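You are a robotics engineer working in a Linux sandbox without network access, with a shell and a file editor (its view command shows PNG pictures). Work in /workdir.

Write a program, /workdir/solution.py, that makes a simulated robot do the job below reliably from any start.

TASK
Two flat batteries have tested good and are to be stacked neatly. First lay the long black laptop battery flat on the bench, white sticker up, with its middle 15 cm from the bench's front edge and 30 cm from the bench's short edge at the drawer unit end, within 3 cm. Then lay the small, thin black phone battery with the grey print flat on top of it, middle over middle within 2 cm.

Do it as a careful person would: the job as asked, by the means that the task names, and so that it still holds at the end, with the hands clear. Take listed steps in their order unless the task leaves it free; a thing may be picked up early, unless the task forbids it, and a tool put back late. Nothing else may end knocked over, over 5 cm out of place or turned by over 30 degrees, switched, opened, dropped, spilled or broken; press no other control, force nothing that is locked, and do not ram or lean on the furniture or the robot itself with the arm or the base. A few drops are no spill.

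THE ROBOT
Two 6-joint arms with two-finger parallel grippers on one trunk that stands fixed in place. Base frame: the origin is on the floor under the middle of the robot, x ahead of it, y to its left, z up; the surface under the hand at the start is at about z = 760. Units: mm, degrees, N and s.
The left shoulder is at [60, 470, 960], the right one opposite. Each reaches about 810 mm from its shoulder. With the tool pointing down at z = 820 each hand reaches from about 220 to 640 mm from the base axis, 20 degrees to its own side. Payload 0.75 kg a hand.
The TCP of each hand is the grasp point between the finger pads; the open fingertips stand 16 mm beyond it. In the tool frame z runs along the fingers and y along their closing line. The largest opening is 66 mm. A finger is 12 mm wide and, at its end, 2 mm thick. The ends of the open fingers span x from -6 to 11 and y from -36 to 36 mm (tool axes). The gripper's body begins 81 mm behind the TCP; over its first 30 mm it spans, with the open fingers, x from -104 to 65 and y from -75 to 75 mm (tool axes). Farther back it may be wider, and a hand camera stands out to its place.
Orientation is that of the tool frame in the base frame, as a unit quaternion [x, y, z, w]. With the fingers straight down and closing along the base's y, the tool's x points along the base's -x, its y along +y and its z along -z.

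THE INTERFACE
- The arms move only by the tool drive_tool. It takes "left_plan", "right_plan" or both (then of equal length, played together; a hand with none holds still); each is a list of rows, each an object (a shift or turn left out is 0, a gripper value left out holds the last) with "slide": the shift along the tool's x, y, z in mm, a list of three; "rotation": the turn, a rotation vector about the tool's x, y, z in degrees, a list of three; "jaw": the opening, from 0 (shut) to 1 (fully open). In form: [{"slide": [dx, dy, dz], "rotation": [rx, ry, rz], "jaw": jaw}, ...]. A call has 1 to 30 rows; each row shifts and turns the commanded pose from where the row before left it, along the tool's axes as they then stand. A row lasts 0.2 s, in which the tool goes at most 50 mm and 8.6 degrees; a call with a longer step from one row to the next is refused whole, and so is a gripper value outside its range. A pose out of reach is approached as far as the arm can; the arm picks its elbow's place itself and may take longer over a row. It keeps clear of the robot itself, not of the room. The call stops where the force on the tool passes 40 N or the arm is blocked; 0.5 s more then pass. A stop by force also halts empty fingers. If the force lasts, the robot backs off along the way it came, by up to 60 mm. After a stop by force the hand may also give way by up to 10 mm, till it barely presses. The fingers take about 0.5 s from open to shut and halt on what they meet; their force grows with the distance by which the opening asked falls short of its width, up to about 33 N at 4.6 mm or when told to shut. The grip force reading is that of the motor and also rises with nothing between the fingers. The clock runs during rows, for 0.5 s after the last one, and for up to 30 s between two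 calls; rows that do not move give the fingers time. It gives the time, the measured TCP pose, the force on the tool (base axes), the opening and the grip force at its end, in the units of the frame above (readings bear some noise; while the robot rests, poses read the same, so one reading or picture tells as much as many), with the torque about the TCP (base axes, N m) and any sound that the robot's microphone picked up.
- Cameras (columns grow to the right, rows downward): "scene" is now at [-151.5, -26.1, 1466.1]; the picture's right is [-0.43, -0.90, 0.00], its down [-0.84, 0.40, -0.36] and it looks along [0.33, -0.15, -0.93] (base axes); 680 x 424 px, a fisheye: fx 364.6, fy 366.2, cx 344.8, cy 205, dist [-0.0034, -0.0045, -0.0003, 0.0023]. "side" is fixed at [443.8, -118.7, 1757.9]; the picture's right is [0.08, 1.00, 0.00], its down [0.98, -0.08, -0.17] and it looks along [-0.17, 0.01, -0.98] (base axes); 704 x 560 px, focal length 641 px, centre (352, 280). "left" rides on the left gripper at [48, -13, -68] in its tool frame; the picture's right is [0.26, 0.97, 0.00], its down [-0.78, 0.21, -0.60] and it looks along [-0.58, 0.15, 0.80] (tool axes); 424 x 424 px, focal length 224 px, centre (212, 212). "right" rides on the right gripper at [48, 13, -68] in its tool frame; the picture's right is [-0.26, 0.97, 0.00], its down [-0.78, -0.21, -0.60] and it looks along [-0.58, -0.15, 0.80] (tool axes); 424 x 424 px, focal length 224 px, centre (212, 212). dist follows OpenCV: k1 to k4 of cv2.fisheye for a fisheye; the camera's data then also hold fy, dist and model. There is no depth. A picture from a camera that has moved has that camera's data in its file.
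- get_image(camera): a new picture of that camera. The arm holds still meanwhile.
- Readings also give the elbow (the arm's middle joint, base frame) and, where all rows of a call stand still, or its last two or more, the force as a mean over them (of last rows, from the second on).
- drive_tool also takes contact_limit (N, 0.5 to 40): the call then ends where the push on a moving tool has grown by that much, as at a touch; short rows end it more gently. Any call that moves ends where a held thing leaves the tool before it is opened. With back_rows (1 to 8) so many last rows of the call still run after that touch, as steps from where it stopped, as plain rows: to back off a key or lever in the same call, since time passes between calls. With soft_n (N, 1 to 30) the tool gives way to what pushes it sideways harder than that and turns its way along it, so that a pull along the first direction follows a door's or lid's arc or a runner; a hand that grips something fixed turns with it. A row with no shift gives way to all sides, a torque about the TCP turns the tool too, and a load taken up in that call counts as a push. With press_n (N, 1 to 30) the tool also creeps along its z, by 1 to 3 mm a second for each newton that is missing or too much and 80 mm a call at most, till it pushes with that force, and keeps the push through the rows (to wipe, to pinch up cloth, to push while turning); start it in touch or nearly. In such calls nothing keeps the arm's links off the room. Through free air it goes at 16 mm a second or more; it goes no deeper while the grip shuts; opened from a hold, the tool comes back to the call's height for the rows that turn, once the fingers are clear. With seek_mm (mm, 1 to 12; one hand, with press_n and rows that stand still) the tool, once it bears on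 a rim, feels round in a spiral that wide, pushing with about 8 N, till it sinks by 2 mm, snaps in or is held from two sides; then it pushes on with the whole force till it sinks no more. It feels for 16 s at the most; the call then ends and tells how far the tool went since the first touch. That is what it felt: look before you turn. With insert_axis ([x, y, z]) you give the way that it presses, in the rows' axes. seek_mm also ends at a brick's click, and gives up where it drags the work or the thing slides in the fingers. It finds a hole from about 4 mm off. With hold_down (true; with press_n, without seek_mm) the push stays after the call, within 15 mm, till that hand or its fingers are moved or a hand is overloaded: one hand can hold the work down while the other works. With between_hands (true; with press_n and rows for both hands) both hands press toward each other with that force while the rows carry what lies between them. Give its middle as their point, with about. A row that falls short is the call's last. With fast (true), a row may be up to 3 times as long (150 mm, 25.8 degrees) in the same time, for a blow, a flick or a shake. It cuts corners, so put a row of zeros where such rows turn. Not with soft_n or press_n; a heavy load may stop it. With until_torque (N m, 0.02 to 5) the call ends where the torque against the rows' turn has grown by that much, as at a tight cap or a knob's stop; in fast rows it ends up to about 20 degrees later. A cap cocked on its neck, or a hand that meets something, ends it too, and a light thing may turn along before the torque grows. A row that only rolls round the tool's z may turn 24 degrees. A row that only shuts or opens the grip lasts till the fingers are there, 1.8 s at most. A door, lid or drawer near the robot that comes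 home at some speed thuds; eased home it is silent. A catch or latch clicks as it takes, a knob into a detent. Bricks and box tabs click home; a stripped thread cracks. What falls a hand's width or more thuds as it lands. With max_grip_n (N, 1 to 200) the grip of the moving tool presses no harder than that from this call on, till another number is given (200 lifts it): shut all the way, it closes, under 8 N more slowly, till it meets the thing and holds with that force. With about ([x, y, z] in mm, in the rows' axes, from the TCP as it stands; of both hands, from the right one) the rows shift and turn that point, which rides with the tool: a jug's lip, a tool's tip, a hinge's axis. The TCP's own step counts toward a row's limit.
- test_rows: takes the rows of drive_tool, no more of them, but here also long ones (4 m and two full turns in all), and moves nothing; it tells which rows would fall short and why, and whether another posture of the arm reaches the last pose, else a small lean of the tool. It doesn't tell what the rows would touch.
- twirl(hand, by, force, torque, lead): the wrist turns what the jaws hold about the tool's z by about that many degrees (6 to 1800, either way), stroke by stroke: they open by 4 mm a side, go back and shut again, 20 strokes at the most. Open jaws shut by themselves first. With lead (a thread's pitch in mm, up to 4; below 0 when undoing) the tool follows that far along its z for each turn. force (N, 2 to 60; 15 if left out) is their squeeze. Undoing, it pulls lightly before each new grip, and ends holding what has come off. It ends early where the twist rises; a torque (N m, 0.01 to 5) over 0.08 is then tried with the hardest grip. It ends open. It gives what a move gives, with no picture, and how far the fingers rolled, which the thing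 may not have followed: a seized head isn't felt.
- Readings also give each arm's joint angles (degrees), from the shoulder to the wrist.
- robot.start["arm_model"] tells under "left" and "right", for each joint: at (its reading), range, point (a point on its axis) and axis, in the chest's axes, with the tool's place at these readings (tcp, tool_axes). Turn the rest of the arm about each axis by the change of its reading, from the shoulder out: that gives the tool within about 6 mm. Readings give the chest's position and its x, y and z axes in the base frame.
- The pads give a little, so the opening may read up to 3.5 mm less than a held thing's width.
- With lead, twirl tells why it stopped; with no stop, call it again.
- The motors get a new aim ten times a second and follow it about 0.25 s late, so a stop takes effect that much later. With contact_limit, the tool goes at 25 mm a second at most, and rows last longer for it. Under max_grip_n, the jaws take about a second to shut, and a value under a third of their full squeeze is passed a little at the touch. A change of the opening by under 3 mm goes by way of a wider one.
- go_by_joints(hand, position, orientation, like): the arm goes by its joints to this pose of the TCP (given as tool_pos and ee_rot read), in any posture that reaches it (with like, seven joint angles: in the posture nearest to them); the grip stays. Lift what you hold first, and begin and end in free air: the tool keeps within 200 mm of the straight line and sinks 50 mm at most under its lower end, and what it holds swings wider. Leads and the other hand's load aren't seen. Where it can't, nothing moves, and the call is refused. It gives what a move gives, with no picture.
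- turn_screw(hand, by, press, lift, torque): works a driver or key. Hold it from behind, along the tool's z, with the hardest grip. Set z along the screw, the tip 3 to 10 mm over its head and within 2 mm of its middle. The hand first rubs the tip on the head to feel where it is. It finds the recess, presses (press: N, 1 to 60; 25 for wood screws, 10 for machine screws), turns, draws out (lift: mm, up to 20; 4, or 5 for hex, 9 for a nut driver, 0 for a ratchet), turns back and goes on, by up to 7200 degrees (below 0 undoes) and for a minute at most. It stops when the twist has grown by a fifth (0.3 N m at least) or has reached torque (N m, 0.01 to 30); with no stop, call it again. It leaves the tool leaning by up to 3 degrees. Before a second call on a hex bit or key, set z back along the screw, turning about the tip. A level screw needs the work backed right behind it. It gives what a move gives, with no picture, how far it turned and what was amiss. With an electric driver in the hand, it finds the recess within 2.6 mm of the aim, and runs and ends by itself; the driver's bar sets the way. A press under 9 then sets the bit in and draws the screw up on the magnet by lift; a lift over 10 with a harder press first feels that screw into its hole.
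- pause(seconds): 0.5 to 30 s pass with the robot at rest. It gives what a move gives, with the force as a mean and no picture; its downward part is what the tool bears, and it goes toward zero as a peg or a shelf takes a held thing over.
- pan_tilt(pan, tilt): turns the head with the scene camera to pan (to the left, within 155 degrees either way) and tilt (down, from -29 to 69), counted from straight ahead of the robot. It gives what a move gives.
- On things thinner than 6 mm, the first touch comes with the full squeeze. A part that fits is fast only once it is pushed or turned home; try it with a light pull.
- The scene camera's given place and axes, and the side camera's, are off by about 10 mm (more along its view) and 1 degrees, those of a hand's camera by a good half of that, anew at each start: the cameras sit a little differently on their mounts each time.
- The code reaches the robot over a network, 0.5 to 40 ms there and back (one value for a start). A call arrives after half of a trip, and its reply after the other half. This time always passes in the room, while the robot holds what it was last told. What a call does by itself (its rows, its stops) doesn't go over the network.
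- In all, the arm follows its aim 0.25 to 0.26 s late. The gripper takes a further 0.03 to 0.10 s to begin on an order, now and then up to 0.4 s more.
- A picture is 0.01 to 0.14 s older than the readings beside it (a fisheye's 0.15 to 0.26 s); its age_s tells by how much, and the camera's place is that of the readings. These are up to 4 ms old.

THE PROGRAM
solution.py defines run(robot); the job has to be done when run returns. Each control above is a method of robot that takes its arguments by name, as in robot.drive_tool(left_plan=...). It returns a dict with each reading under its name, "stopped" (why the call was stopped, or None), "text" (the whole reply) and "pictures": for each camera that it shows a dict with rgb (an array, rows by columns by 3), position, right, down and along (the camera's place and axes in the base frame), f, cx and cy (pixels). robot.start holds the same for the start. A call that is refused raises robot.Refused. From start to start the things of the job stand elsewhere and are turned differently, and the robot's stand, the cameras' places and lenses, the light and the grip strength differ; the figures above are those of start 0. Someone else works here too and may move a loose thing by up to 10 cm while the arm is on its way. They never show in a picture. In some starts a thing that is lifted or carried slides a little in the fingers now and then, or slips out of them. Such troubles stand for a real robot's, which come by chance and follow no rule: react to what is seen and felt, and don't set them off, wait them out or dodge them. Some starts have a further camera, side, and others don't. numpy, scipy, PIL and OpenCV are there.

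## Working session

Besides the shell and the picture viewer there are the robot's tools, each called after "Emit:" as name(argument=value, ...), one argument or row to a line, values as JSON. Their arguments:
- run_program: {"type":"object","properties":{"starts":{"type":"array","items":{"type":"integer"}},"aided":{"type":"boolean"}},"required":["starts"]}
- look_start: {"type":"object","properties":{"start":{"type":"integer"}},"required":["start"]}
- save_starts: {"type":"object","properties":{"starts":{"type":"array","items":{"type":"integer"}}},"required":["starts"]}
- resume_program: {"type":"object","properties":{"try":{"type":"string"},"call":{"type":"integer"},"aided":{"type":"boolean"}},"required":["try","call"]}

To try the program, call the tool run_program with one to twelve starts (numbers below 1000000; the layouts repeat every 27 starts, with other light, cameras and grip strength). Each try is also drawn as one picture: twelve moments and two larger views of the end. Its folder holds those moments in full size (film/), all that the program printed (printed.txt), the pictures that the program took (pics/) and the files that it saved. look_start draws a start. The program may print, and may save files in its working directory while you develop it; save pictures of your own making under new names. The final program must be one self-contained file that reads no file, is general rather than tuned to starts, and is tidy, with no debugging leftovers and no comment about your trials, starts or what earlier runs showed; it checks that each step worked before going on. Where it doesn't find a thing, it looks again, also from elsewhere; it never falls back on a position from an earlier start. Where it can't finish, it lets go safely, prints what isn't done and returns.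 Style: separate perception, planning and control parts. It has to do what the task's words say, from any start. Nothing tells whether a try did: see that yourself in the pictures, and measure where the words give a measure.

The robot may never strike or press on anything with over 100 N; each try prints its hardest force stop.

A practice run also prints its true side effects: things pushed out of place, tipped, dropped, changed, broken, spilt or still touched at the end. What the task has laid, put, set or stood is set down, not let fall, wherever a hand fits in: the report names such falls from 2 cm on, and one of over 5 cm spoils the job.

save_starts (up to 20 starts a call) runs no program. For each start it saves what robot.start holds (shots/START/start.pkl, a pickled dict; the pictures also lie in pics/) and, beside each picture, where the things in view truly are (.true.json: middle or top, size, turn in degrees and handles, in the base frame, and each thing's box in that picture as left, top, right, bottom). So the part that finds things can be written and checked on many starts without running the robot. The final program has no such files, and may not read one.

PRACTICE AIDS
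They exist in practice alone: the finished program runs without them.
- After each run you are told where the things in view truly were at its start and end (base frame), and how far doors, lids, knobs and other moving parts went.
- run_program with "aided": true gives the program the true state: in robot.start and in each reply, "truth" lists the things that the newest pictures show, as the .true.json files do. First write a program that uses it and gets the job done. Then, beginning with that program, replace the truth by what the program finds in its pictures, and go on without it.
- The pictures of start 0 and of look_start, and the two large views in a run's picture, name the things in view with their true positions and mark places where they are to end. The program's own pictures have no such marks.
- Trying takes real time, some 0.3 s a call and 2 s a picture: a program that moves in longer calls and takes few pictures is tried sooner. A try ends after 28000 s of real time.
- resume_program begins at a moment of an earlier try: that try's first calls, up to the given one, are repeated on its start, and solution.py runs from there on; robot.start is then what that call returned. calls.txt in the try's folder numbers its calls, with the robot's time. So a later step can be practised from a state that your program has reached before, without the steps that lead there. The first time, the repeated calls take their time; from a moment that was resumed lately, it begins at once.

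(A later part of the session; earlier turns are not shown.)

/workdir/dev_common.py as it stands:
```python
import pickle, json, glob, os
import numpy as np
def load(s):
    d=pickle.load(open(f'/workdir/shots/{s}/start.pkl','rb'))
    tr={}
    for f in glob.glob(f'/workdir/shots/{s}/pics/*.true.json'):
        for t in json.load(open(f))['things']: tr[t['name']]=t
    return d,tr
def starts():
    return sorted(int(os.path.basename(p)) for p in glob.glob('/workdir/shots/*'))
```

View /workdir/viz/side_a.png

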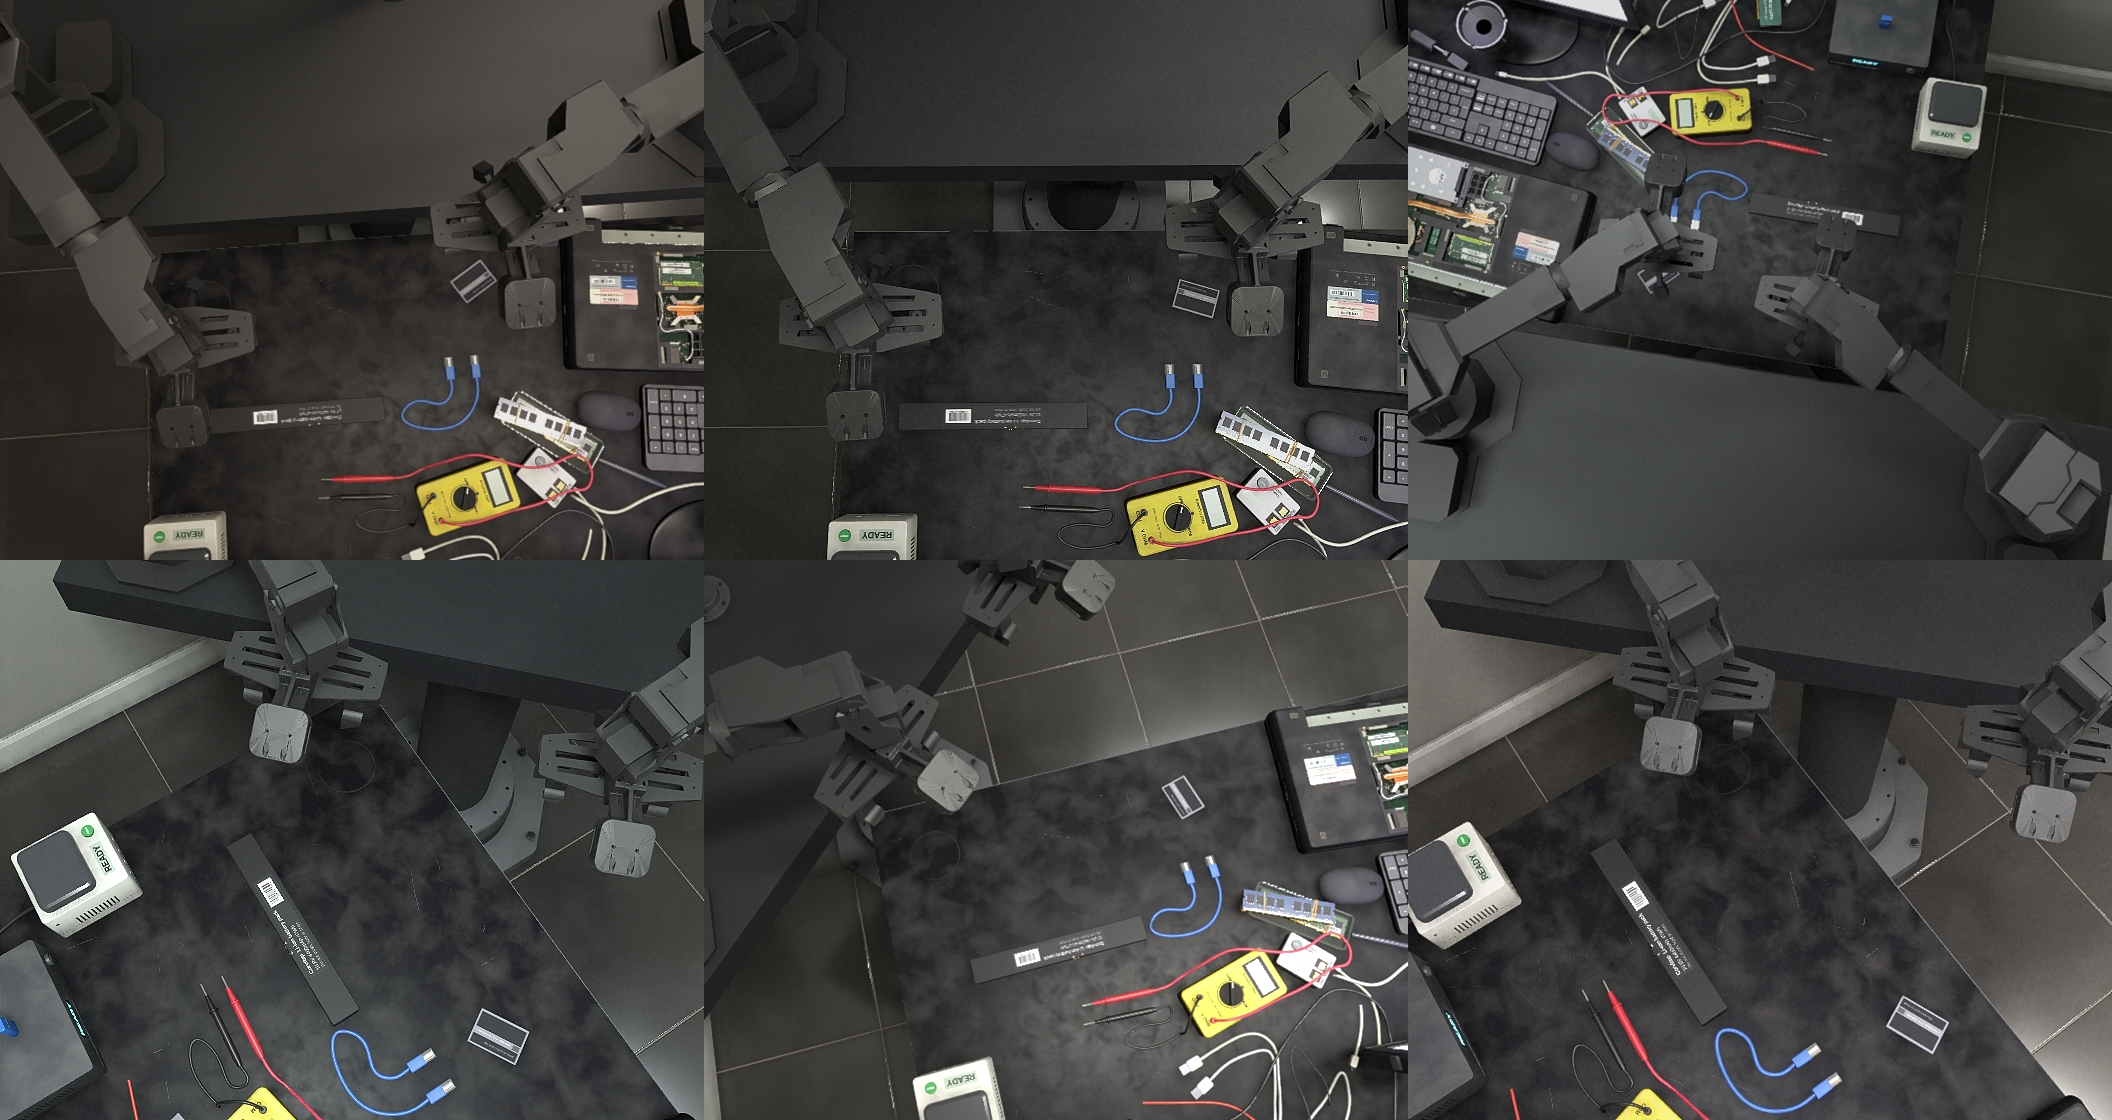

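View /workdir/viz/scene_a.png

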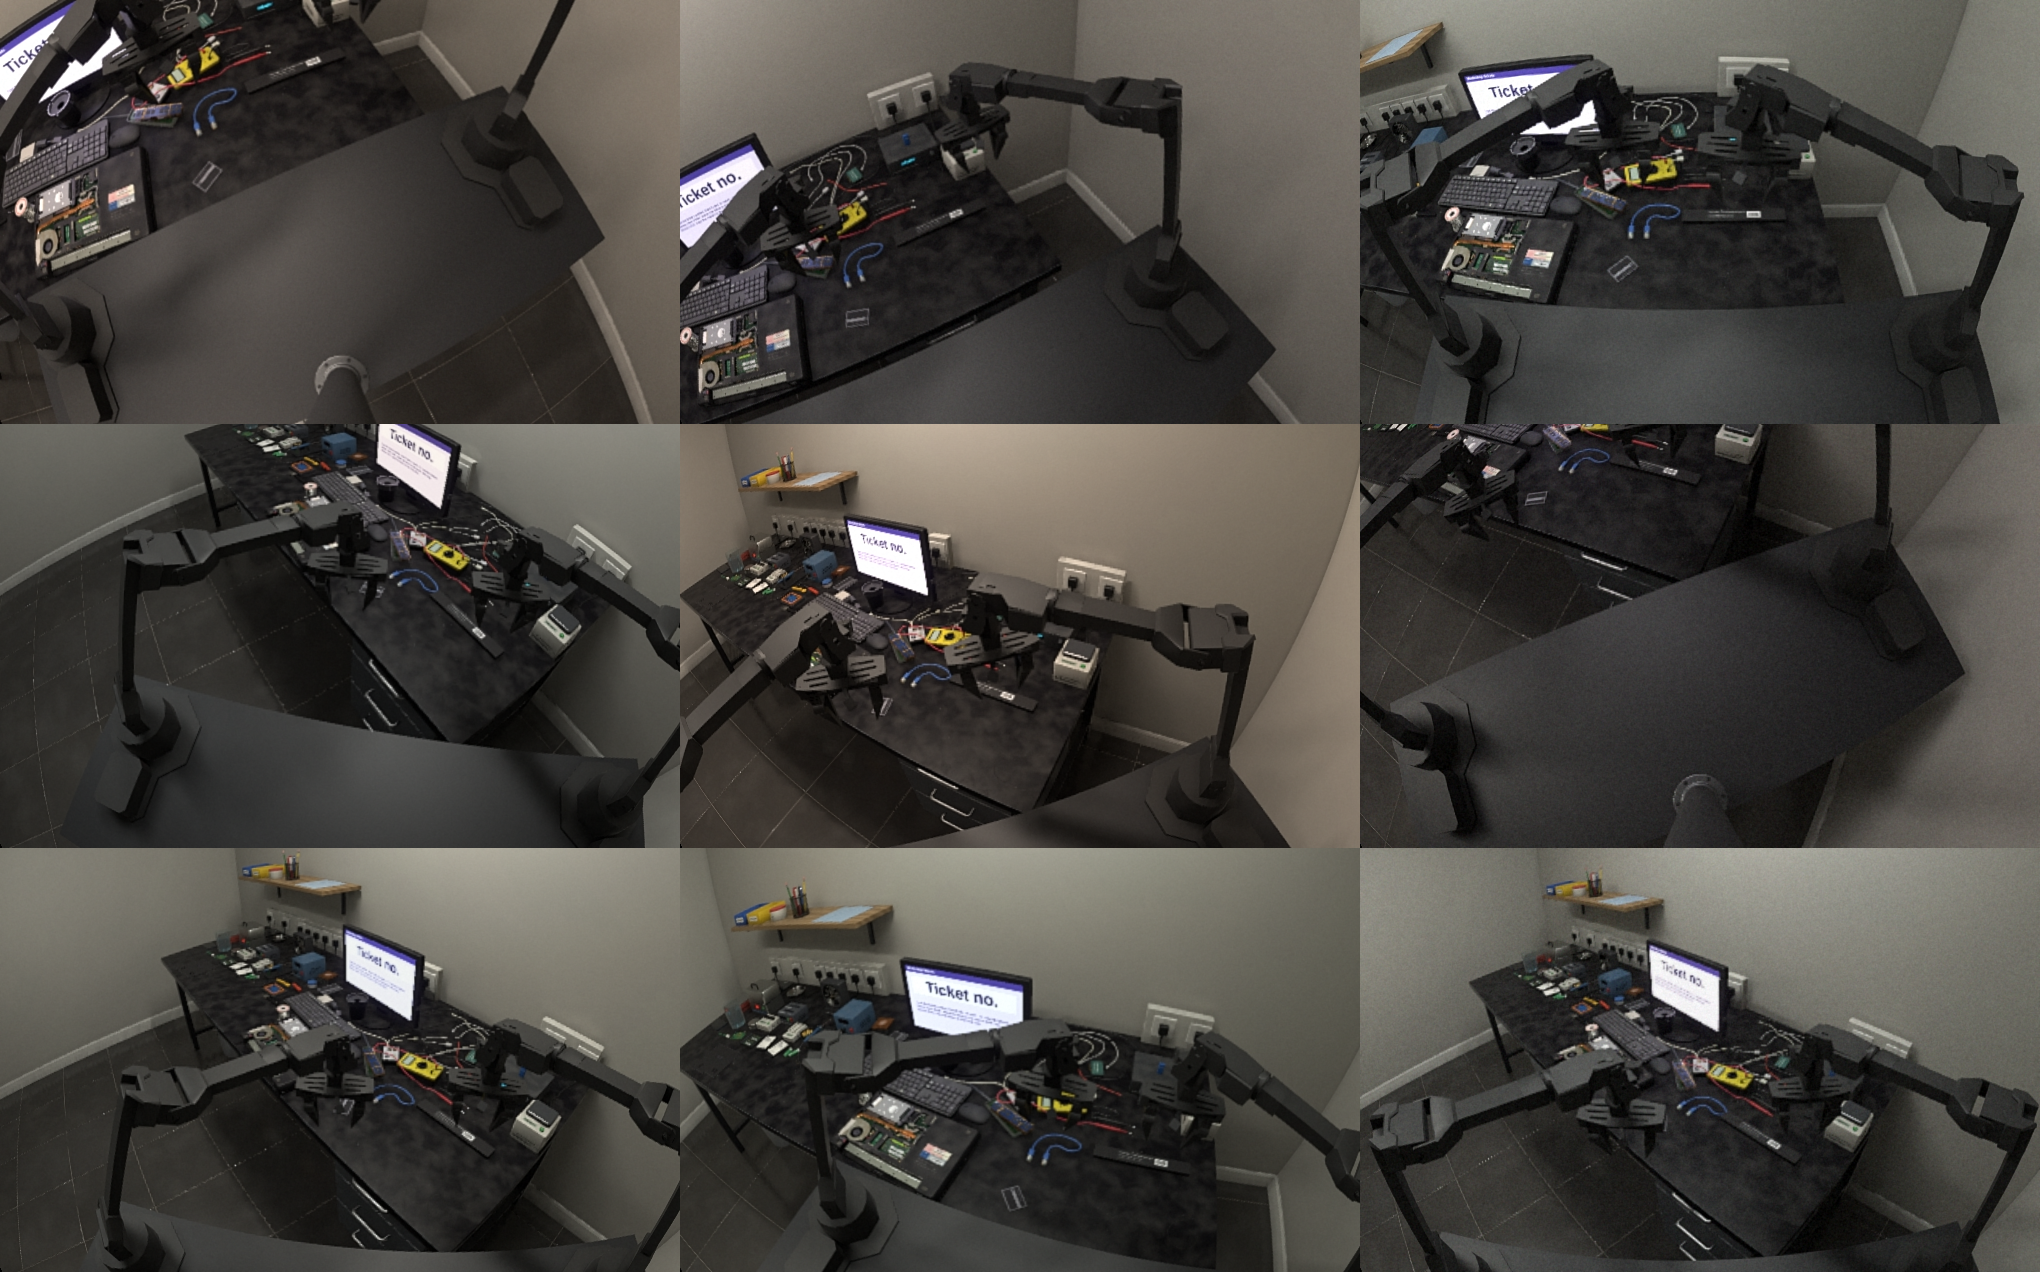

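View /workdir/viz/left_a.png

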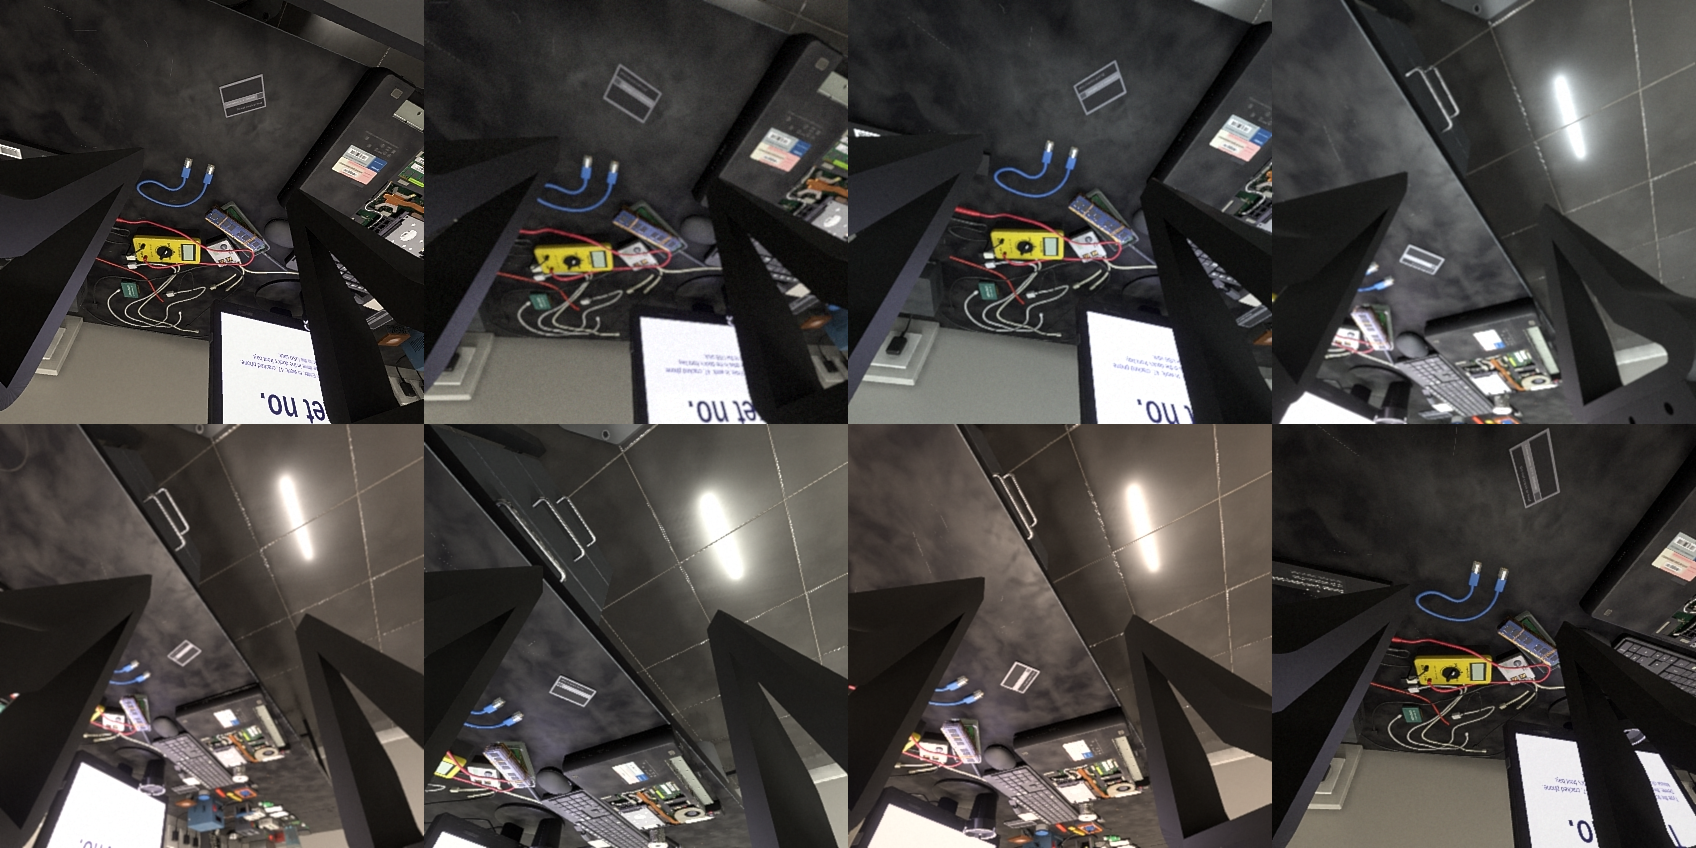

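View /workdir/viz/right_a.png

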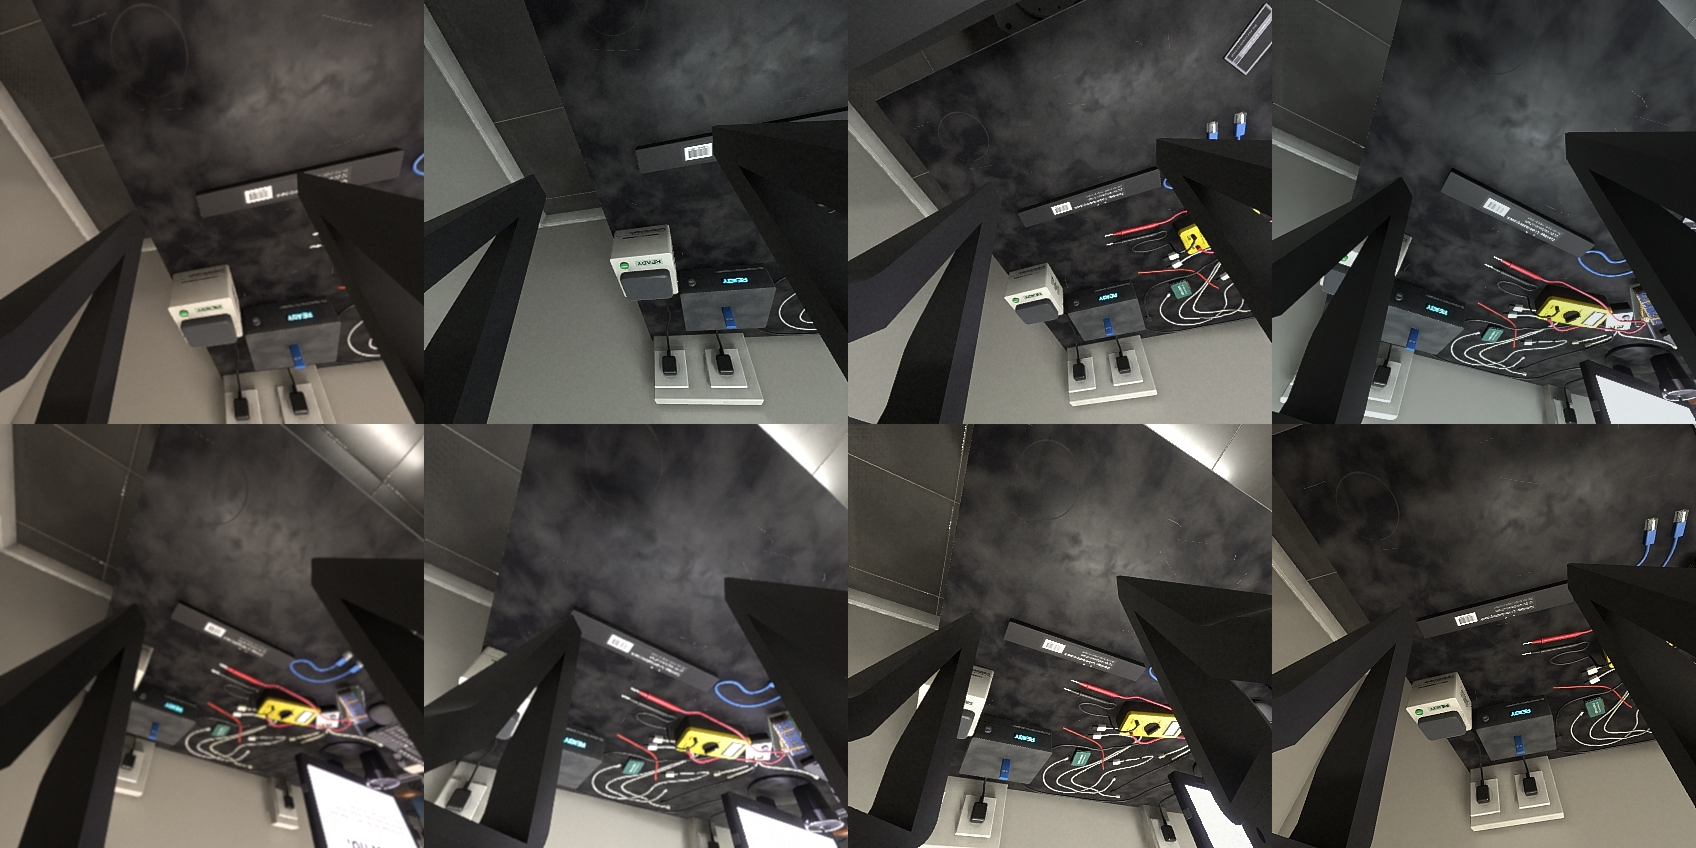

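Emit:
look_start(
  start=4,
)

```text
clock: 0.0
left_tool_pos: [398.8, 124.6, 946.8]
left_ee_rot: [0.0, 1.0, 0.004, -0.005]
left_force: [-1.2, 0.0, 0.3]
left_wrist_torque: [-0.03, 0.0, 0.01]
left_width: 66.1
left_finger_force: 0.1
left_joint angles: [45.5, 27.4, 0.0, 72.6, 0.2, 80.7, 45.4]
left_elbow: [194.0, 334.1, 1198.8]
right_tool_pos: [377.7, -178.8, 977.1]
right_ee_rot: [-0.001, 1.0, -0.004, -0.003]
right_force: [0.1, -0.1, 0.4]
right_wrist_torque: [-0.02, 0.0, -0.02]
right_width: 66.1
right_finger_force: 0.0
right_joint angles: [42.5, 15.7, 0.0, 85.0, 0.0, 79.9, 42.4]
right_elbow: [162.0, -375.9, 1233.1]
chest position: [-0.1, -0.0, 959.8]
chest axes: [[1.0, 0.0002, 0.0], [-0.0002, 1.0, 0.0], [0.0, 0.0, 1.0]]
head pan, tilt: [11.3, 50.1]
pictures: runs/003_start4/pics/000_scene.png, runs/003_start4/pics/000_right.png, runs/003_start4/pics/000_left.png, runs/003_start4/pics/000_side.png
```

View /workdir/runs/003_start4/pics/000_side.png

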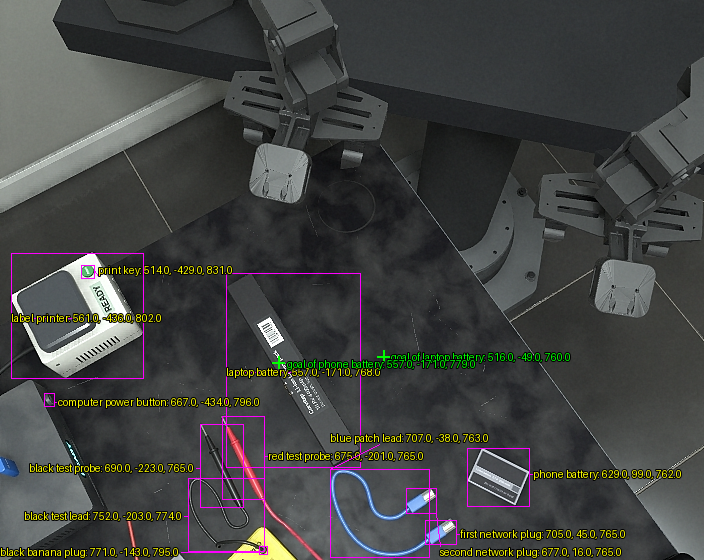

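```bash
cd /workdir; python3 -c "
from dev_common import *
import numpy as np
for s in range(27):
    d,tr=load(s)
    B=tr['bench end']; a=np.radians(B['yaw']+90); R=np.array([[np.cos(a),-np.sin(a)],[np.sin(a),np.cos(a)]])
    # corner
    c=np.array(B['top'][:2])+R@np.array([-200,-280])
    out=[]
    for n in ['laptop battery','phone battery','blue patch lead','first network plug','second network plug','red test probe','label printer']:
        if n in tr: out.append((n[:6],np.round(R.T@(np.array(tr[n]['centre'][:2])-c)).astype(int).tolist()))
    print(s,c.round(),out)
names=set()
for s in starts():
    names|=set(load(s)[1])
print(names)
d,tr=load(7)
for n,t in tr.items(): print(t)
"
```

```text
0 [ 200. -420.] [('laptop', [269, 224]), ('phone ', [84, 512]), ('blue p', [277, 443]), ('first ', [217, 500]), ('second', [217, 460]), ('red te', [369, 305]), ('label ', [455, 58])]
1 [ 200. -420.] [('laptop', [288, 213]), ('phone ', [94, 482]), ('blue p', [277, 443]), ('first ', [217, 500]), ('second', [217, 460]), ('label ', [455, 58])]
2 [ 250. -370.] [('laptop', [270, 211]), ('phone ', [105, 503]), ('blue p', [277, 443]), ('first ', [217, 500]), ('second', [217, 460]), ('red te', [369, 305]), ('label ', [455, 58])]
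3 [ 200. -320.] [('laptop', [261, 241]), ('phone ', [112, 509]), ('blue p', [277, 443]), ('first ', [217, 500]), ('second', [217, 460]), ('red te', [369, 305])]
4 [ 198. -156.] [('laptop', [265, 243]), ('phone ', [125, 485]), ('blue p', [277, 443]), ('first ', [217, 501]), ('second', [218, 460]), ('red te', [370, 305]), ('label ', [455, 59])]
5 [ 200. -420.] [('laptop', [300, 217]), ('phone ', [116, 511]), ('blue p', [277, 443]), ('first ', [217, 500]), ('second', [217, 460]), ('label ', [455, 58])]
6 [ 200. -420.] [('laptop', [278, 216]), ('phone ', [94, 492]), ('blue p', [277, 443]), ('first ', [217, 500]), ('second', [217, 460]), ('label ', [455, 58])]
7 [ 198. -156.] [('laptop', [281, 240]), ('phone ', [97, 491]), ('label ', [455, 59])]
8 [ 198. -156.] [('laptop', [273, 218]), ('phone ', [104, 511]), ('blue p', [277, 443]), ('second', [218, 460]), ('red te', [370, 305]), ('label ', [455, 59])]
9 [ 198. -156.] [('laptop', [298, 233]), ('phone ', [122, 501]), ('blue p', [277, 443]), ('first ', [217, 501]), ('second', [218, 460]), ('red te', [370, 305]), ('label ', [455, 59])]
10 [ 200. -420.] [('laptop', [282, 222]), ('phone ', [120, 475]), ('blue p', [277, 443]), ('first ', [217, 500]), ('second', [217, 460]), ('red te', [369, 305])]
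11 [ 200. -320.] [('laptop', [285, 212]), ('phone ', [89, 509]), ('blue p', [277, 443]), ('first ', [217, 500]), ('second', [217, 460])]
12 [ 200. -320.] [('laptop', [277, 214]), ('phone ', [83, 498]), ('blue p', [277, 443]), ('first ', [217, 500]), ('second', [217, 460]), ('red te', [369, 305])]
13 [ 198. -156.] [('laptop', [280, 234]), ('phone ', [89, 506]), ('blue p', [277, 443]), ('first ', [217, 501]), ('second', [218, 460]), ('red te', [370, 305]), ('label ', [455, 59])]
14 [ 200. -320.] [('laptop', [267, 232]), ('phone ', [109, 500]), ('blue p', [277, 443]), ('first ', [217, 500]), ('second', [217, 460]), ('red te', [369, 305])]
15 [ 200. -420.] [('laptop', [283, 220]), ('phone ', [92, 532]), ('blue p', [277, 443]), ('first ', [217, 500]), ('second', [217, 460]), ('red te', [369, 305]), ('label ', [455, 58])]
16 [ 198. -156.] [('laptop', [277, 226]), ('phone ', [80, 533]), ('blue p', [277, 443]), ('first ', [217, 501]), ('second', [218, 460]), ('red te', [370, 305]), ('label ', [455, 59])]
17 [ 198. -156.] [('laptop', [283, 224]), ('phone ', [93, 489]), ('blue p', [277, 443]), ('first ', [217, 501]), ('second', [218, 460]), ('red te', [370, 305]), ('label ', [455, 59])]
18 [ 200. -320.] [('laptop', [261, 232]), ('phone ', [109, 477]), ('blue p', [277, 443]), ('first ', [217, 500]), ('second', [217, 460])]
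19 [ 198. -156.] [('laptop', [269, 233]), ('phone ', [120, 501]), ('second', [218, 460])]
20 [ 198. -156.] [('laptop', [279, 222]), ('phone ', [82, 504]), ('blue p', [277, 443]), ('first ', [217, 501]), ('second', [218, 460]), ('red te', [370, 305]), ('label ', [455, 59])]
21 [ 198. -156.] [('laptop', [271, 245]), ('phone ', [118, 494]), ('second', [218, 460]), ('red te', [370, 305]), ('label ', [455, 59])]
22 [ 198. -156.] [('laptop', [295, 243]), ('phone ', [113, 493]), ('blue p', [277, 443]), ('second', [218, 460]), ('red te', [370, 305]), ('label ', [455, 59])]
23 [ 198. -156.] [('laptop', [298, 237]), ('phone ', [108, 506]), ('blue p', [277, 443]), ('first ', [217, 501]), ('second', [218, 460]), ('red te', [370, 305]), ('label ', [455, 59])]
24 [ 200. -420.] [('laptop', [272, 231]), ('phone ', [91, 534]), ('blue p', [277, 443]), ('first ', [217, 500]), ('second', [217, 460]), ('red te', [369, 305])]
25 [ 198. -156.] [('laptop', [269, 226]), ('phone ', [124, 487]), ('blue p', [277, 443]), ('second', [218, 460]), ('red te', [370, 305]), ('label ', [455, 59])]
26 [ 198. -156.] [('laptop', [298, 227]), ('phone ', [98, 482]), ('second', [218, 460]), ('red te', [370, 305]), ('label ', [455, 59])]
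{'second network plug', 'meter dial', 'cable test key', 'first network plug latch', 'print key', 'red test lead', 'bench end', 'first network plug', 'mouse menu button', 'computer mouse', 'red banana plug', 'usb stick', 'mouse main button', 'blue memory bundle', 'clear memory tray', 'white tablet cable usb plug', 'second network plug latch', 'mouse wheel', 'blue patch lead', 'black test probe', 'black test lead', 'label printer', 'multimeter', 'laptop battery', 'cable tester', 'computer power button', 'green memory bundle', 'mini computer', 'phone battery', 'red test probe', 'black banana plug'}
{'name': 'laptop battery', 'centre': [566.0, -184.0, 768.0], 'size': [262.0, 37.0, 16.0], 'yaw': -135.0, 'tilt': 0, 'foot_top_z': [760.0, 776.0], 'box': [0, 157, 11, 167]}
{'name': 'bench end', 'top': [537.0, -99.0, 760.0], 'size': [520.0, 380.0], 'yaw': -135.0}
{'name': 'phone battery', 'centre': [614.0, 123.0, 762.0], 'size': [61.0, 43.0, 5.0], 'yaw': -30.0, 'tilt': 0, 'foot_top_z': [760.0, 765.0], 'box': [168, 215, 201, 242]}
{'name': 'print key', 'centre': [514.0, -429.0, 831.0], 'moves': 'slides', 'axis': [0.0, 0.0, -1.0], 'now': -0.0, 'shut_open': [0.0, 2.0]}
{'name': 'label printer', 'centre': [561.0, -436.0, 802.0], 'size': [100.0, 110.0, 84.0], 'yaw': -135.0, 'tilt': 0, 'foot_top_z': [760.0, 844.0]}
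```

```bash
cd /workdir; cat >> dev_common.py <<'EOF'
from scipy.spatial.transform import Rotation as Rot
from scipy.optimize import least_squares
def camR(p): 
    M=np.array([p['right'],p['down'],p['along']],float).T
    u,_,vt=np.linalg.svd(M); return u@vt
def proj(p,X,R=None,t=None):
    R=camR(p) if R is None else R; t=np.array(p['position'],float) if t is None else t
    c=(X-t)@R
    if p.get('model')=='fisheye':
        r=np.hypot(c[:,0],c[:,1]); th=np.arctan2(r,c[:,2]); k=p['dist']
        td=th*(1+k[0]*th**2+k[1]*th**4+k[2]*th**6+k[3]*th**8)
        return np.c_[p['cx']+p['f']*td*c[:,0]/r,p['cy']+p['fy']*td*c[:,1]/r]
    return np.c_[p['cx']+p['f']*c[:,0]/c[:,2],p['cy']+p['f']*c[:,1]/c[:,2]]
def corners(t):
    s=np.array(t['size'],float)
    if t.get('tilt')==90: s=np.array([s[0],s[2],s[1]])
    a=np.radians(t['yaw']); R=Rot.from_euler('z',a).as_matrix()
    g=np.array([[i,j,k] for i in(-.5,.5) for j in (-.5,.5) for k in (-.5,.5)])
    return (g*s)@R.T+np.array(t['centre'])
def pnp_boxes(p,things,names=None,prior=30):
    h,w=p['rgb'].shape[:2] if 'rgb' in p else (424,424)
    T=[t for t in things if 'box' in t and 'size' in t and len(t['size'])==3 and 'centre' in t and (names is None or t['name'] in names)]
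    R0=camR(p); t0=np.array(p['position'],float)
    def res(x):
        R=Rot.from_rotvec(x[:3]).as_matrix()@R0; r=[]
        for t in T:
            u=proj(p,corners(t),R,t0+x[3:]); b=t['box']
            e=np.r_[u.min(0),u.max(0)]-np.array(b)
            m=np.array([b[0]>1,b[1]>1,b[2]<w-1,b[3]<h-1])
            if m.all(): r+=list(e)
        return np.r_[r,x[3:]/prior]
    o=least_squares(res,np.zeros(6),loss='soft_l1',f_scale=0.7)
    return np.degrees(o.x[:3]),o.x[3:],o.fun[:-3]
EOF
python3 -c "
from dev_common import *
np.set_printoptions(precision=1,suppress=True,linewidth=200)
for s in range(14):
    d,tr=load(s)
    o=[]
    for c in ['left','right','side','scene']:
        th=json.load(open(f'shots/{s}/pics/000_{c}.true.json'))['things']
        r,t,f=pnp_boxes(d['pictures'][c],th)
        o.append(f'{c} {r} {t} n={len(f)//4} {np.median(np.abs(f)) if len(f) else 0:.1f}')
    print(s,' | '.join(o))
"
```

```text
0 left [-0.2 -1.3  2.3] [ -3.3 -14.2   0.4] n=6 0.5 | right [-4.8  7.9 -2.3] [ 9.9 43.2 22.2] n=2 0.3 | side [0.9 0.4 0.3] [ 6.3 -9.5  1. ] n=9 0.5 | scene [-0.5  0.8 -0.9] [10.4 -1.4 -2. ] n=9 0.7
1 left [12.1 10.3  4.9] [ 51.4 -86.2  47.2] n=7 2.3 | right [-7.6 -0.8  3. ] [-9.6 -0.1  3.3] n=1 0.0 | side [-0.2  0.8  0.5] [15.7 -0.5 30.6] n=9 1.1 | scene [-1.5 -1.2 -0.2] [-13.8  18.5  -2.8] n=7 0.5
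2 left [ 6.  -1.5 -0. ] [ 11.4 -13.4  -0.4] n=7 0.8 | right [-6.  -0.6  4.5] [ 1.4  4.7 -3.2] n=1 0.1 | side [ 1.9 -0.1  0.2] [  0.  -25.9  -0.7] n=9 0.7 | scene [ 2.1 -3.5  1. ] [-41.  -35.  -13.2] n=8 1.1
3 left [-1.7 -0.3 -0.3] [ 1.8  2.2 -0. ] n=10 0.9 | right [ 2.2  0.6 -4.8] [-0.4 -7.   3.8] n=5 0.6 | side [ 0.9 -0.1 -0.3] [ -1.8 -16.8  -0.4] n=11 0.7 | scene [ 0.7  1.4 -0.1] [ 3.8 -9.9  1. ] n=8 0.5
4 left [-0.9  2.1  4.1] [-18.5  -3.6  15.7] n=3 0.4 | right [-0.9 -1.9 -1.4] [-9.6  2.9 -7.2] n=4 0.8 | side [-2.1 -2.3  0.6] [-35.   22.7  15.3] n=8 0.8 | scene [-1.7 -0.8 -0. ] [-11.4  34.   -8.1] n=3 0.4
5 left [-0.5 -0.5 -3.8] [-8.2 -7.3  3.7] n=8 1.0 | right [-3.8 -0.5 -2.4] [ 0.7 32.5 12.3] n=2 0.3 | side [-0.6  1.3  0.6] [14.5 11.7 12.2] n=9 0.8 | scene [-0.9 -0.5 -0.2] [-3.2  6.7 -5.5] n=7 0.8
6 left [ 0.6 -2.  -0.5] [-13.7 -15.6   8.4] n=7 0.5 | right [-9.6 -0.1  8.1] [-0. -0. -0.] n=1 1.2 | side [ 0.3 -0.2  0.2] [ -1.9 -20.1   1.9] n=10 1.0 | scene [-0.1  0.6  0.6] [-7.6 -8.6  9.8] n=8 0.8
7 left [ 4.3 -1.3 -5.3] [-4.  -0.3  0.6] n=1 0.0 | right [ -9.5 -11.9  -0.4] [-41.8  20.6 -67.7] n=2 0.3 | side [0.  0.2 0.1] [ 2.9  1.4 11.1] n=2 0.1 | scene [-0.7 -3.1  0.3] [-22.8  10.  -26.3] n=3 0.7
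8 left [ 1.3 -0.8 -5.9] [-7.5  0.8 -5.8] n=2 0.3 | right [-1.9 -0.8 -0.4] [-10.4   9.1   7.1] n=4 0.8 | side [-0.4  0.2  0.1] [5.4 6.5 6.8] n=6 0.6 | scene [-1.4 -0.5  1.3] [-20.6  22.5  -6.8] n=2 0.4
9 left [1.1 0.2 3.6] [-7.6 -4.8  7.6] n=3 0.4 | right [ 4.4 -1.8 -7.8] [-25.   19.6  -6.2] n=4 0.5 | side [-0.   0.6 -0.1] [12.3 -1.1  7.7] n=8 0.6 | scene [-0.7  0.2 -1. ] [ 6.3 32.8 -6.1] n=3 0.9
10 left [-4.9  0.7 -4. ] [ 3.1 13.4 -1.1] n=11 1.3 | right [-0.1 -1.1  0.3] [-1.6 -0.5  3. ] n=1 0.0 | side [-1.4  1.1  0.2] [17.4 27.6 31. ] n=10 0.8 | scene [0.1 0.3 0.6] [19.8 16.5  3.2] n=8 0.5
11 left [ 3.9 -3.   0.6] [ -0.2 -14.7  -2. ] n=8 1.0 | right [-13.5  -0.7  -8.4] [-15.8 168.7  -5.5] n=2 0.5 | side [ 6.3 -2.1  0.5] [ -30.9 -107.5  -38.2] n=9 1.4 | scene [-0.1 -1.5 -0.2] [ -2.3  -0.3 -13.7] n=10 0.6
12 left [ 2.5 -4.2  0. ] [-9.6 -9.5 -6.6] n=8 0.6 | right [ 3.9 -0.   0.4] [-0.5 -3.   3.4] n=5 0.6 | side [0.9 0.7 0.4] [  8.8 -14.7  11.5] n=9 0.9 | scene [-0.3 -1.3  0.6] [-22.7  -4.4  -4.5] n=7 0.9
13 left [-0.6  2.9 -1.4] [ 0.5  9.7 -2.4] n=3 0.4 | right [-0.7  1.3 -0.3] [-17.4  -3.   14.6] n=4 0.7 | side [-0.9 -1.8 -0.5] [-23.4  16.3   4.3] n=7 0.9 | scene [-0.2  1.1  1.2] [ 4.5 -9.3  4.9] n=5 0.6
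```

```bash
cd /workdir; cat > xlib.py <<'EOF'
import numpy as np, pickle
from scipy.spatial.transform import Rotation as Rot
np.set_printoptions(precision=1,suppress=True,linewidth=200)
SH={'left':np.array([60,470,960.]),'right':np.array([60,-470,960.])}
def tool_R(head,lean=0.,roll=0.):
    """head: direction (deg) in which the tool's -x points; lean: tip goes that way"""
    R0=Rot.from_matrix(np.diag([-1.,1,-1]))
    return Rot.from_euler('z',head,degrees=True)*Rot.from_euler('x',roll,degrees=True)*Rot.from_euler('y',-lean,degrees=True)*R0
class X:
    def __init__(s,robot):
        s.r=robot; s.last=robot.start; s.log=[]
        s.cmd={h:s.pose(h) for h in SH}
    def pose(s,h): return np.array(s.last[h+'_tool_pos'],float),Rot.from_quat(s.last[h+'_ee_rot'])
    def rows(s,p0,R0,p1,R1,step=35.,astep=7.,jaw=None):
        rv=(R0.inv()*R1).as_rotvec(degrees=True)
        n=int(max(1,np.ceil(np.linalg.norm(p1-p0)/step),np.ceil(np.linalg.norm(rv)/astep)))
        out=[];R=R0
        for i in range(n):
            row={'slide':R.inv().apply((p1-p0)/n).tolist(),'rotation':(rv/n).tolist()}
            if jaw is not None: row['jaw']=jaw
            out.append(row); R=R*Rot.from_rotvec(rv/n,degrees=True)
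        return out
    def drive(s,h,rows,**k):
        s.last=s.r.drive_tool(**{h+'_plan':rows},**k); return s.last
    def go(s,h,p,R,frm='cmd',hold=1,step=35.,jaw=None,tag='',**k):
        p=np.array(p,float)
        p0,R0=s.cmd[h] if frm=='cmd' else s.pose(h)
        rows=s.rows(p0,R0,p,R,step=step,jaw=jaw)+[{}]*hold
        while rows:
            s.drive(h,rows[:30],**k); rows=rows[30:]
        s.cmd[h]=(p,R); s.show(h,tag)
    def show(s,h,tag=''):
        q,Q=s.pose(h);p,R=s.cmd[h];l=s.last
        print(tag,h,'t',l['clock'],'cmd',p,'err',q-p,'rot',(Q*R.inv()).as_rotvec(degrees=True),'F',l[h+'_force'],'w',l[h+'_width'],l[h+'_finger_force'],'stop',l['stopped'],'J',l[h+'_joint angles'])
    def pic(s,c,tag=''):
        r=s.r.get_image(camera=c); s.log.append((tag,c,r)); return r
    def save(s):
        pickle.dump((s.r.start,s.log),open('log.pkl','wb'))
EOF
cat > e1.py <<'EOF'
def run(robot):
    x=X(robot)
    T={t['name']:t for t in robot.start['truth']} if isinstance(robot.start['truth'],list) else robot.start['truth']
    print(type(robot.start['truth']), list(T)[:5])
    r=x.drive('right',[{}]); print(r['text']); print(list(r), list(r['pictures']))
    x.show('right','zero')
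    for i in range(2):
        x.drive('right',[{}]); x.show('right','zero')
    p,R=x.cmd['right']
    x.go('right',p+[0,0,50],R,tag='up')
    x.go('right',p+[0,0,0],R,tag='down')
    x.go('right',p+[0,0,-3],R,tag='down3')
    x.go('right',p+[0,0,-6],R,tag='down6')
    x.go('right',p+[0,0,-3],R,tag='up3')
    x.go('right',p+[0,0,0],R,tag='up0')
    x.go('right',p+[0,3,0],R,tag='y3')
    x.go('right',p+[0,6,0],R,tag='y6')
    x.go('right',p+[0,3,0],R,tag='y3')
    x.go('right',p+[0,0,0],R,tag='y0')
    r=x.pic('right'); print(r['text'][:1500]); print(list(r), list(r['pictures']))
    # park
    x.go('left',[260,620,1050],tool_R(0),tag='park')
    x.go('right',[330,-520,1050],tool_R(0),tag='park')
    r=robot.pan_tilt(pan=-5,tilt=48); print(r['text'], list(r['pictures']))
    x.pic('scene','parked'); x.pic('side','parked')
    x.save()
EOF
cat xlib.py e1.py > solution.py
```

```text
(no output)
```

Emit:
run_program(
  starts=[4],
  aided=true,
)

```text
start 4: the program ran to its end; ended at 20 s after 19 calls; force stops 0; side effects: none; picture: runs/004_start4/film.png
truly, at the start (base frame, mm): laptop battery middle [557.0, -171.0, 768.0], turned -135.0 degrees; bench end top [537.0, -99.0, 760.0], turned -135.0 degrees; phone battery middle [629.0, 99.0, 762.0], turned 76.0 degrees; print key middle [514.0, -429.0, 831.0], slid to -0.0 (shut 0.0, open 2.0); second network plug middle [677.0, 16.0, 765.0], turned -135.0 degrees; label printer middle [561.0, -436.0, 802.0], turned -135.0 degrees; first network plug middle [705.0, 45.0, 765.0], turned -135.0 degrees; red test probe middle [675.0, -201.0, 765.0], turned -138.0 degrees; black test probe middle [690.0, -223.0, 765.0], turned -138.0 degrees; blue patch lead middle [707.0, -38.0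, 763.0]; computer power button middle [667.0, -434.0, 796.0], slid to -0.0 (shut 0.0, open 2.0); black test lead middle [752.0, -203.0, 774.0]; black banana plug middle [771.0, -143.0, 795.0], turned 149.0 degrees
truly, at the end (base frame, mm): laptop battery middle [557.0, -171.0, 768.0], turned -135.0 degrees; bench end top [537.0, -99.0, 760.0], turned -135.0 degrees; phone battery middle [629.0, 99.0, 762.0], turned 76.0 degrees; print key middle [514.0, -429.0, 831.0], slid to -0.0 (shut 0.0, open 2.0); label printer middle [561.0, -436.0, 802.0], turned -135.0 degrees; computer power button middle [667.0, -434.0, 796.0], slid to -0.0 (shut 0.0, open 2.0)
truly, parts that move: print key slides from 0 (shut) to 2 (open) mm: -0 at the start, -0 to -0 on the way, -0 at the end; computer power button slides from 0 (shut) to 2 (open) mm: -0 at the start, -0 to -0 on the way, -0 at the end
 [42.7, 15.7, 0.0, 84.4, 0.0, 80.4, 42.6]
down3 right t 5.4 cmd [ 377.7 -178.8  974.1] err [-0.8  1.5  3.2] rot [0. 0. 0.] F [5.3, 3.3, 5.0] w 66.1 0.0 stop None J [42.7, 15.7, 0.0, 85.0, 0.0, 79.9, 42.6]
down6 right t 6.3 cmd [ 377.7 -178.8  971.1] err [-1.1  1.2  3.8] rot [0. 0. 0.] F [3.9, 6.0, 4.3] w 66.1 0.0 stop None J [42.7, 15.7, 0.0, 85.5, 0.0, 79.3, 42.6]
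up3 right t 7.2 cmd [ 377.7 -178.8  974.1] err [-0.3  0.5  0.7] rot [0. 0. 0.] F [-4.5, -2.8, -2.6] w 66.1 0.1 stop None J [42.6, 15.7, 0.0, 85.5, 0.0, 79.3, 42.5]
up0 right t 8.1 cmd [ 377.7 -178.8  977.1] err [-0.8  0.1 -1. ] rot [-0.1  0.1 -0. ] F [-9.4, -6.9, -5.2] w 66.1 0.1 stop None J [42.6, 15.7, 0.0, 85.2, 0.0, 79.9, 42.5]
y3 right t 9.1 cmd [ 377.7 -175.8  977.1] err [ 0.2 -1.5  1.5] rot [ 0.1  0.  -0. ] F [-10.4, -10.1, -4.4] w 66.1 0.0 stop None J [42.7, 15.7, 0.0, 84.7, 0.0, 80.0, 42.5]
y6 right t 10.0 cmd [ 377.7 -172.8  977.1] err [ 1.2 -1.9  2.8] rot [ 0.2 -0.2  0. ] F [-11.6, -10.5, -4.5] w 66.1 0.0 stop None J [42.8, 16.0, 0.0, 84.0, 0.0, 80.2, 42.7]
y3 right t 10.9 cmd [ 377.7 -175.8  977.1] err [1.2 1.1 2.8] rot [ 0.2 -0.2  0. ] F [1.5, 0.9, 1.3] w 66.1 0.0 stop None J [42.8, 16.0, 0.0, 84.0, 0.0, 80.2, 42.7]
y0 right t 11.8 cmd [ 377.7 -178.8  977.1] err [0.9 2.3 1.1] rot [0. 0. 0.] F [5.6, 5.4, 3.1] w 66.1 0.0 stop None J [42.7, 16.0, 0.0, 84.3, 0.0, 80.2, 42.6]
taken
['stopped', 'text', 'taken', 'truth', 'pictures'] ['right']
park left t 15.5 cmd [ 260.  620. 1050.] err [-4.8 -1.  -3.7] rot [-0.9 -0.5  0.1] F [-6.9, -6.7, -8.3] w 66.1 0.0 stop None J [-38.2, -21.3, 0.0, 114.2, 1.0, 87.3, -38.2]
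park right t 18.5 cmd [ 330. -520. 1050.] err [-0.8 -1.  -7.2] rot [0.8 1.4 0. ] F [2.7, 0.4, -8.0] w 66.1 0.1 stop None J [-11.1, -14.9, 0.0, 109.3, 0.5, 87.2, -11.1]
clock: 19.7
left_tool_pos: [255.5, 619.5, 1046.9]
left_ee_rot: [-0.001, 1.0, -0.008, 0.005]
left_force: [-4.6, -6.0, -4.4]
left_wrist_torque: [0.25, -0.22, 0.03]
left_width: 66.1
left_finger_force: 0.1
left_joint angles: [-38.2, -21.2, 0.0, 114.0, 1.0, 87.3, -38.2]
left_elbow: [18.0, 437.0, 1261.0]
right_tool_pos: [329.0, -521.6, 1044.0]
right_ee_rot: [0.0, 1.0, 0.008, -0.01]
right_force: [3.8, -0.1, -5.2]
right_wrist_torque: [-0.15, -0.25, -0.03]
right_width: 66.1
right_finger_force: 0.0
right_joint angles: [-11.4, -15.1, 0.0, 109.2, 0.7, 87.2, -11.4]
right_elbow: [40.1, -465.9, 1265.1]
chest position: [-0.1, -0.0, 959.8]
chest axes: [[1.0, 0.0, 0.0], [0.0, 1.0, 0.0], [0.0, 0.0, 1.0]]
head pan, tilt: [-5.1, 48.0] []
```

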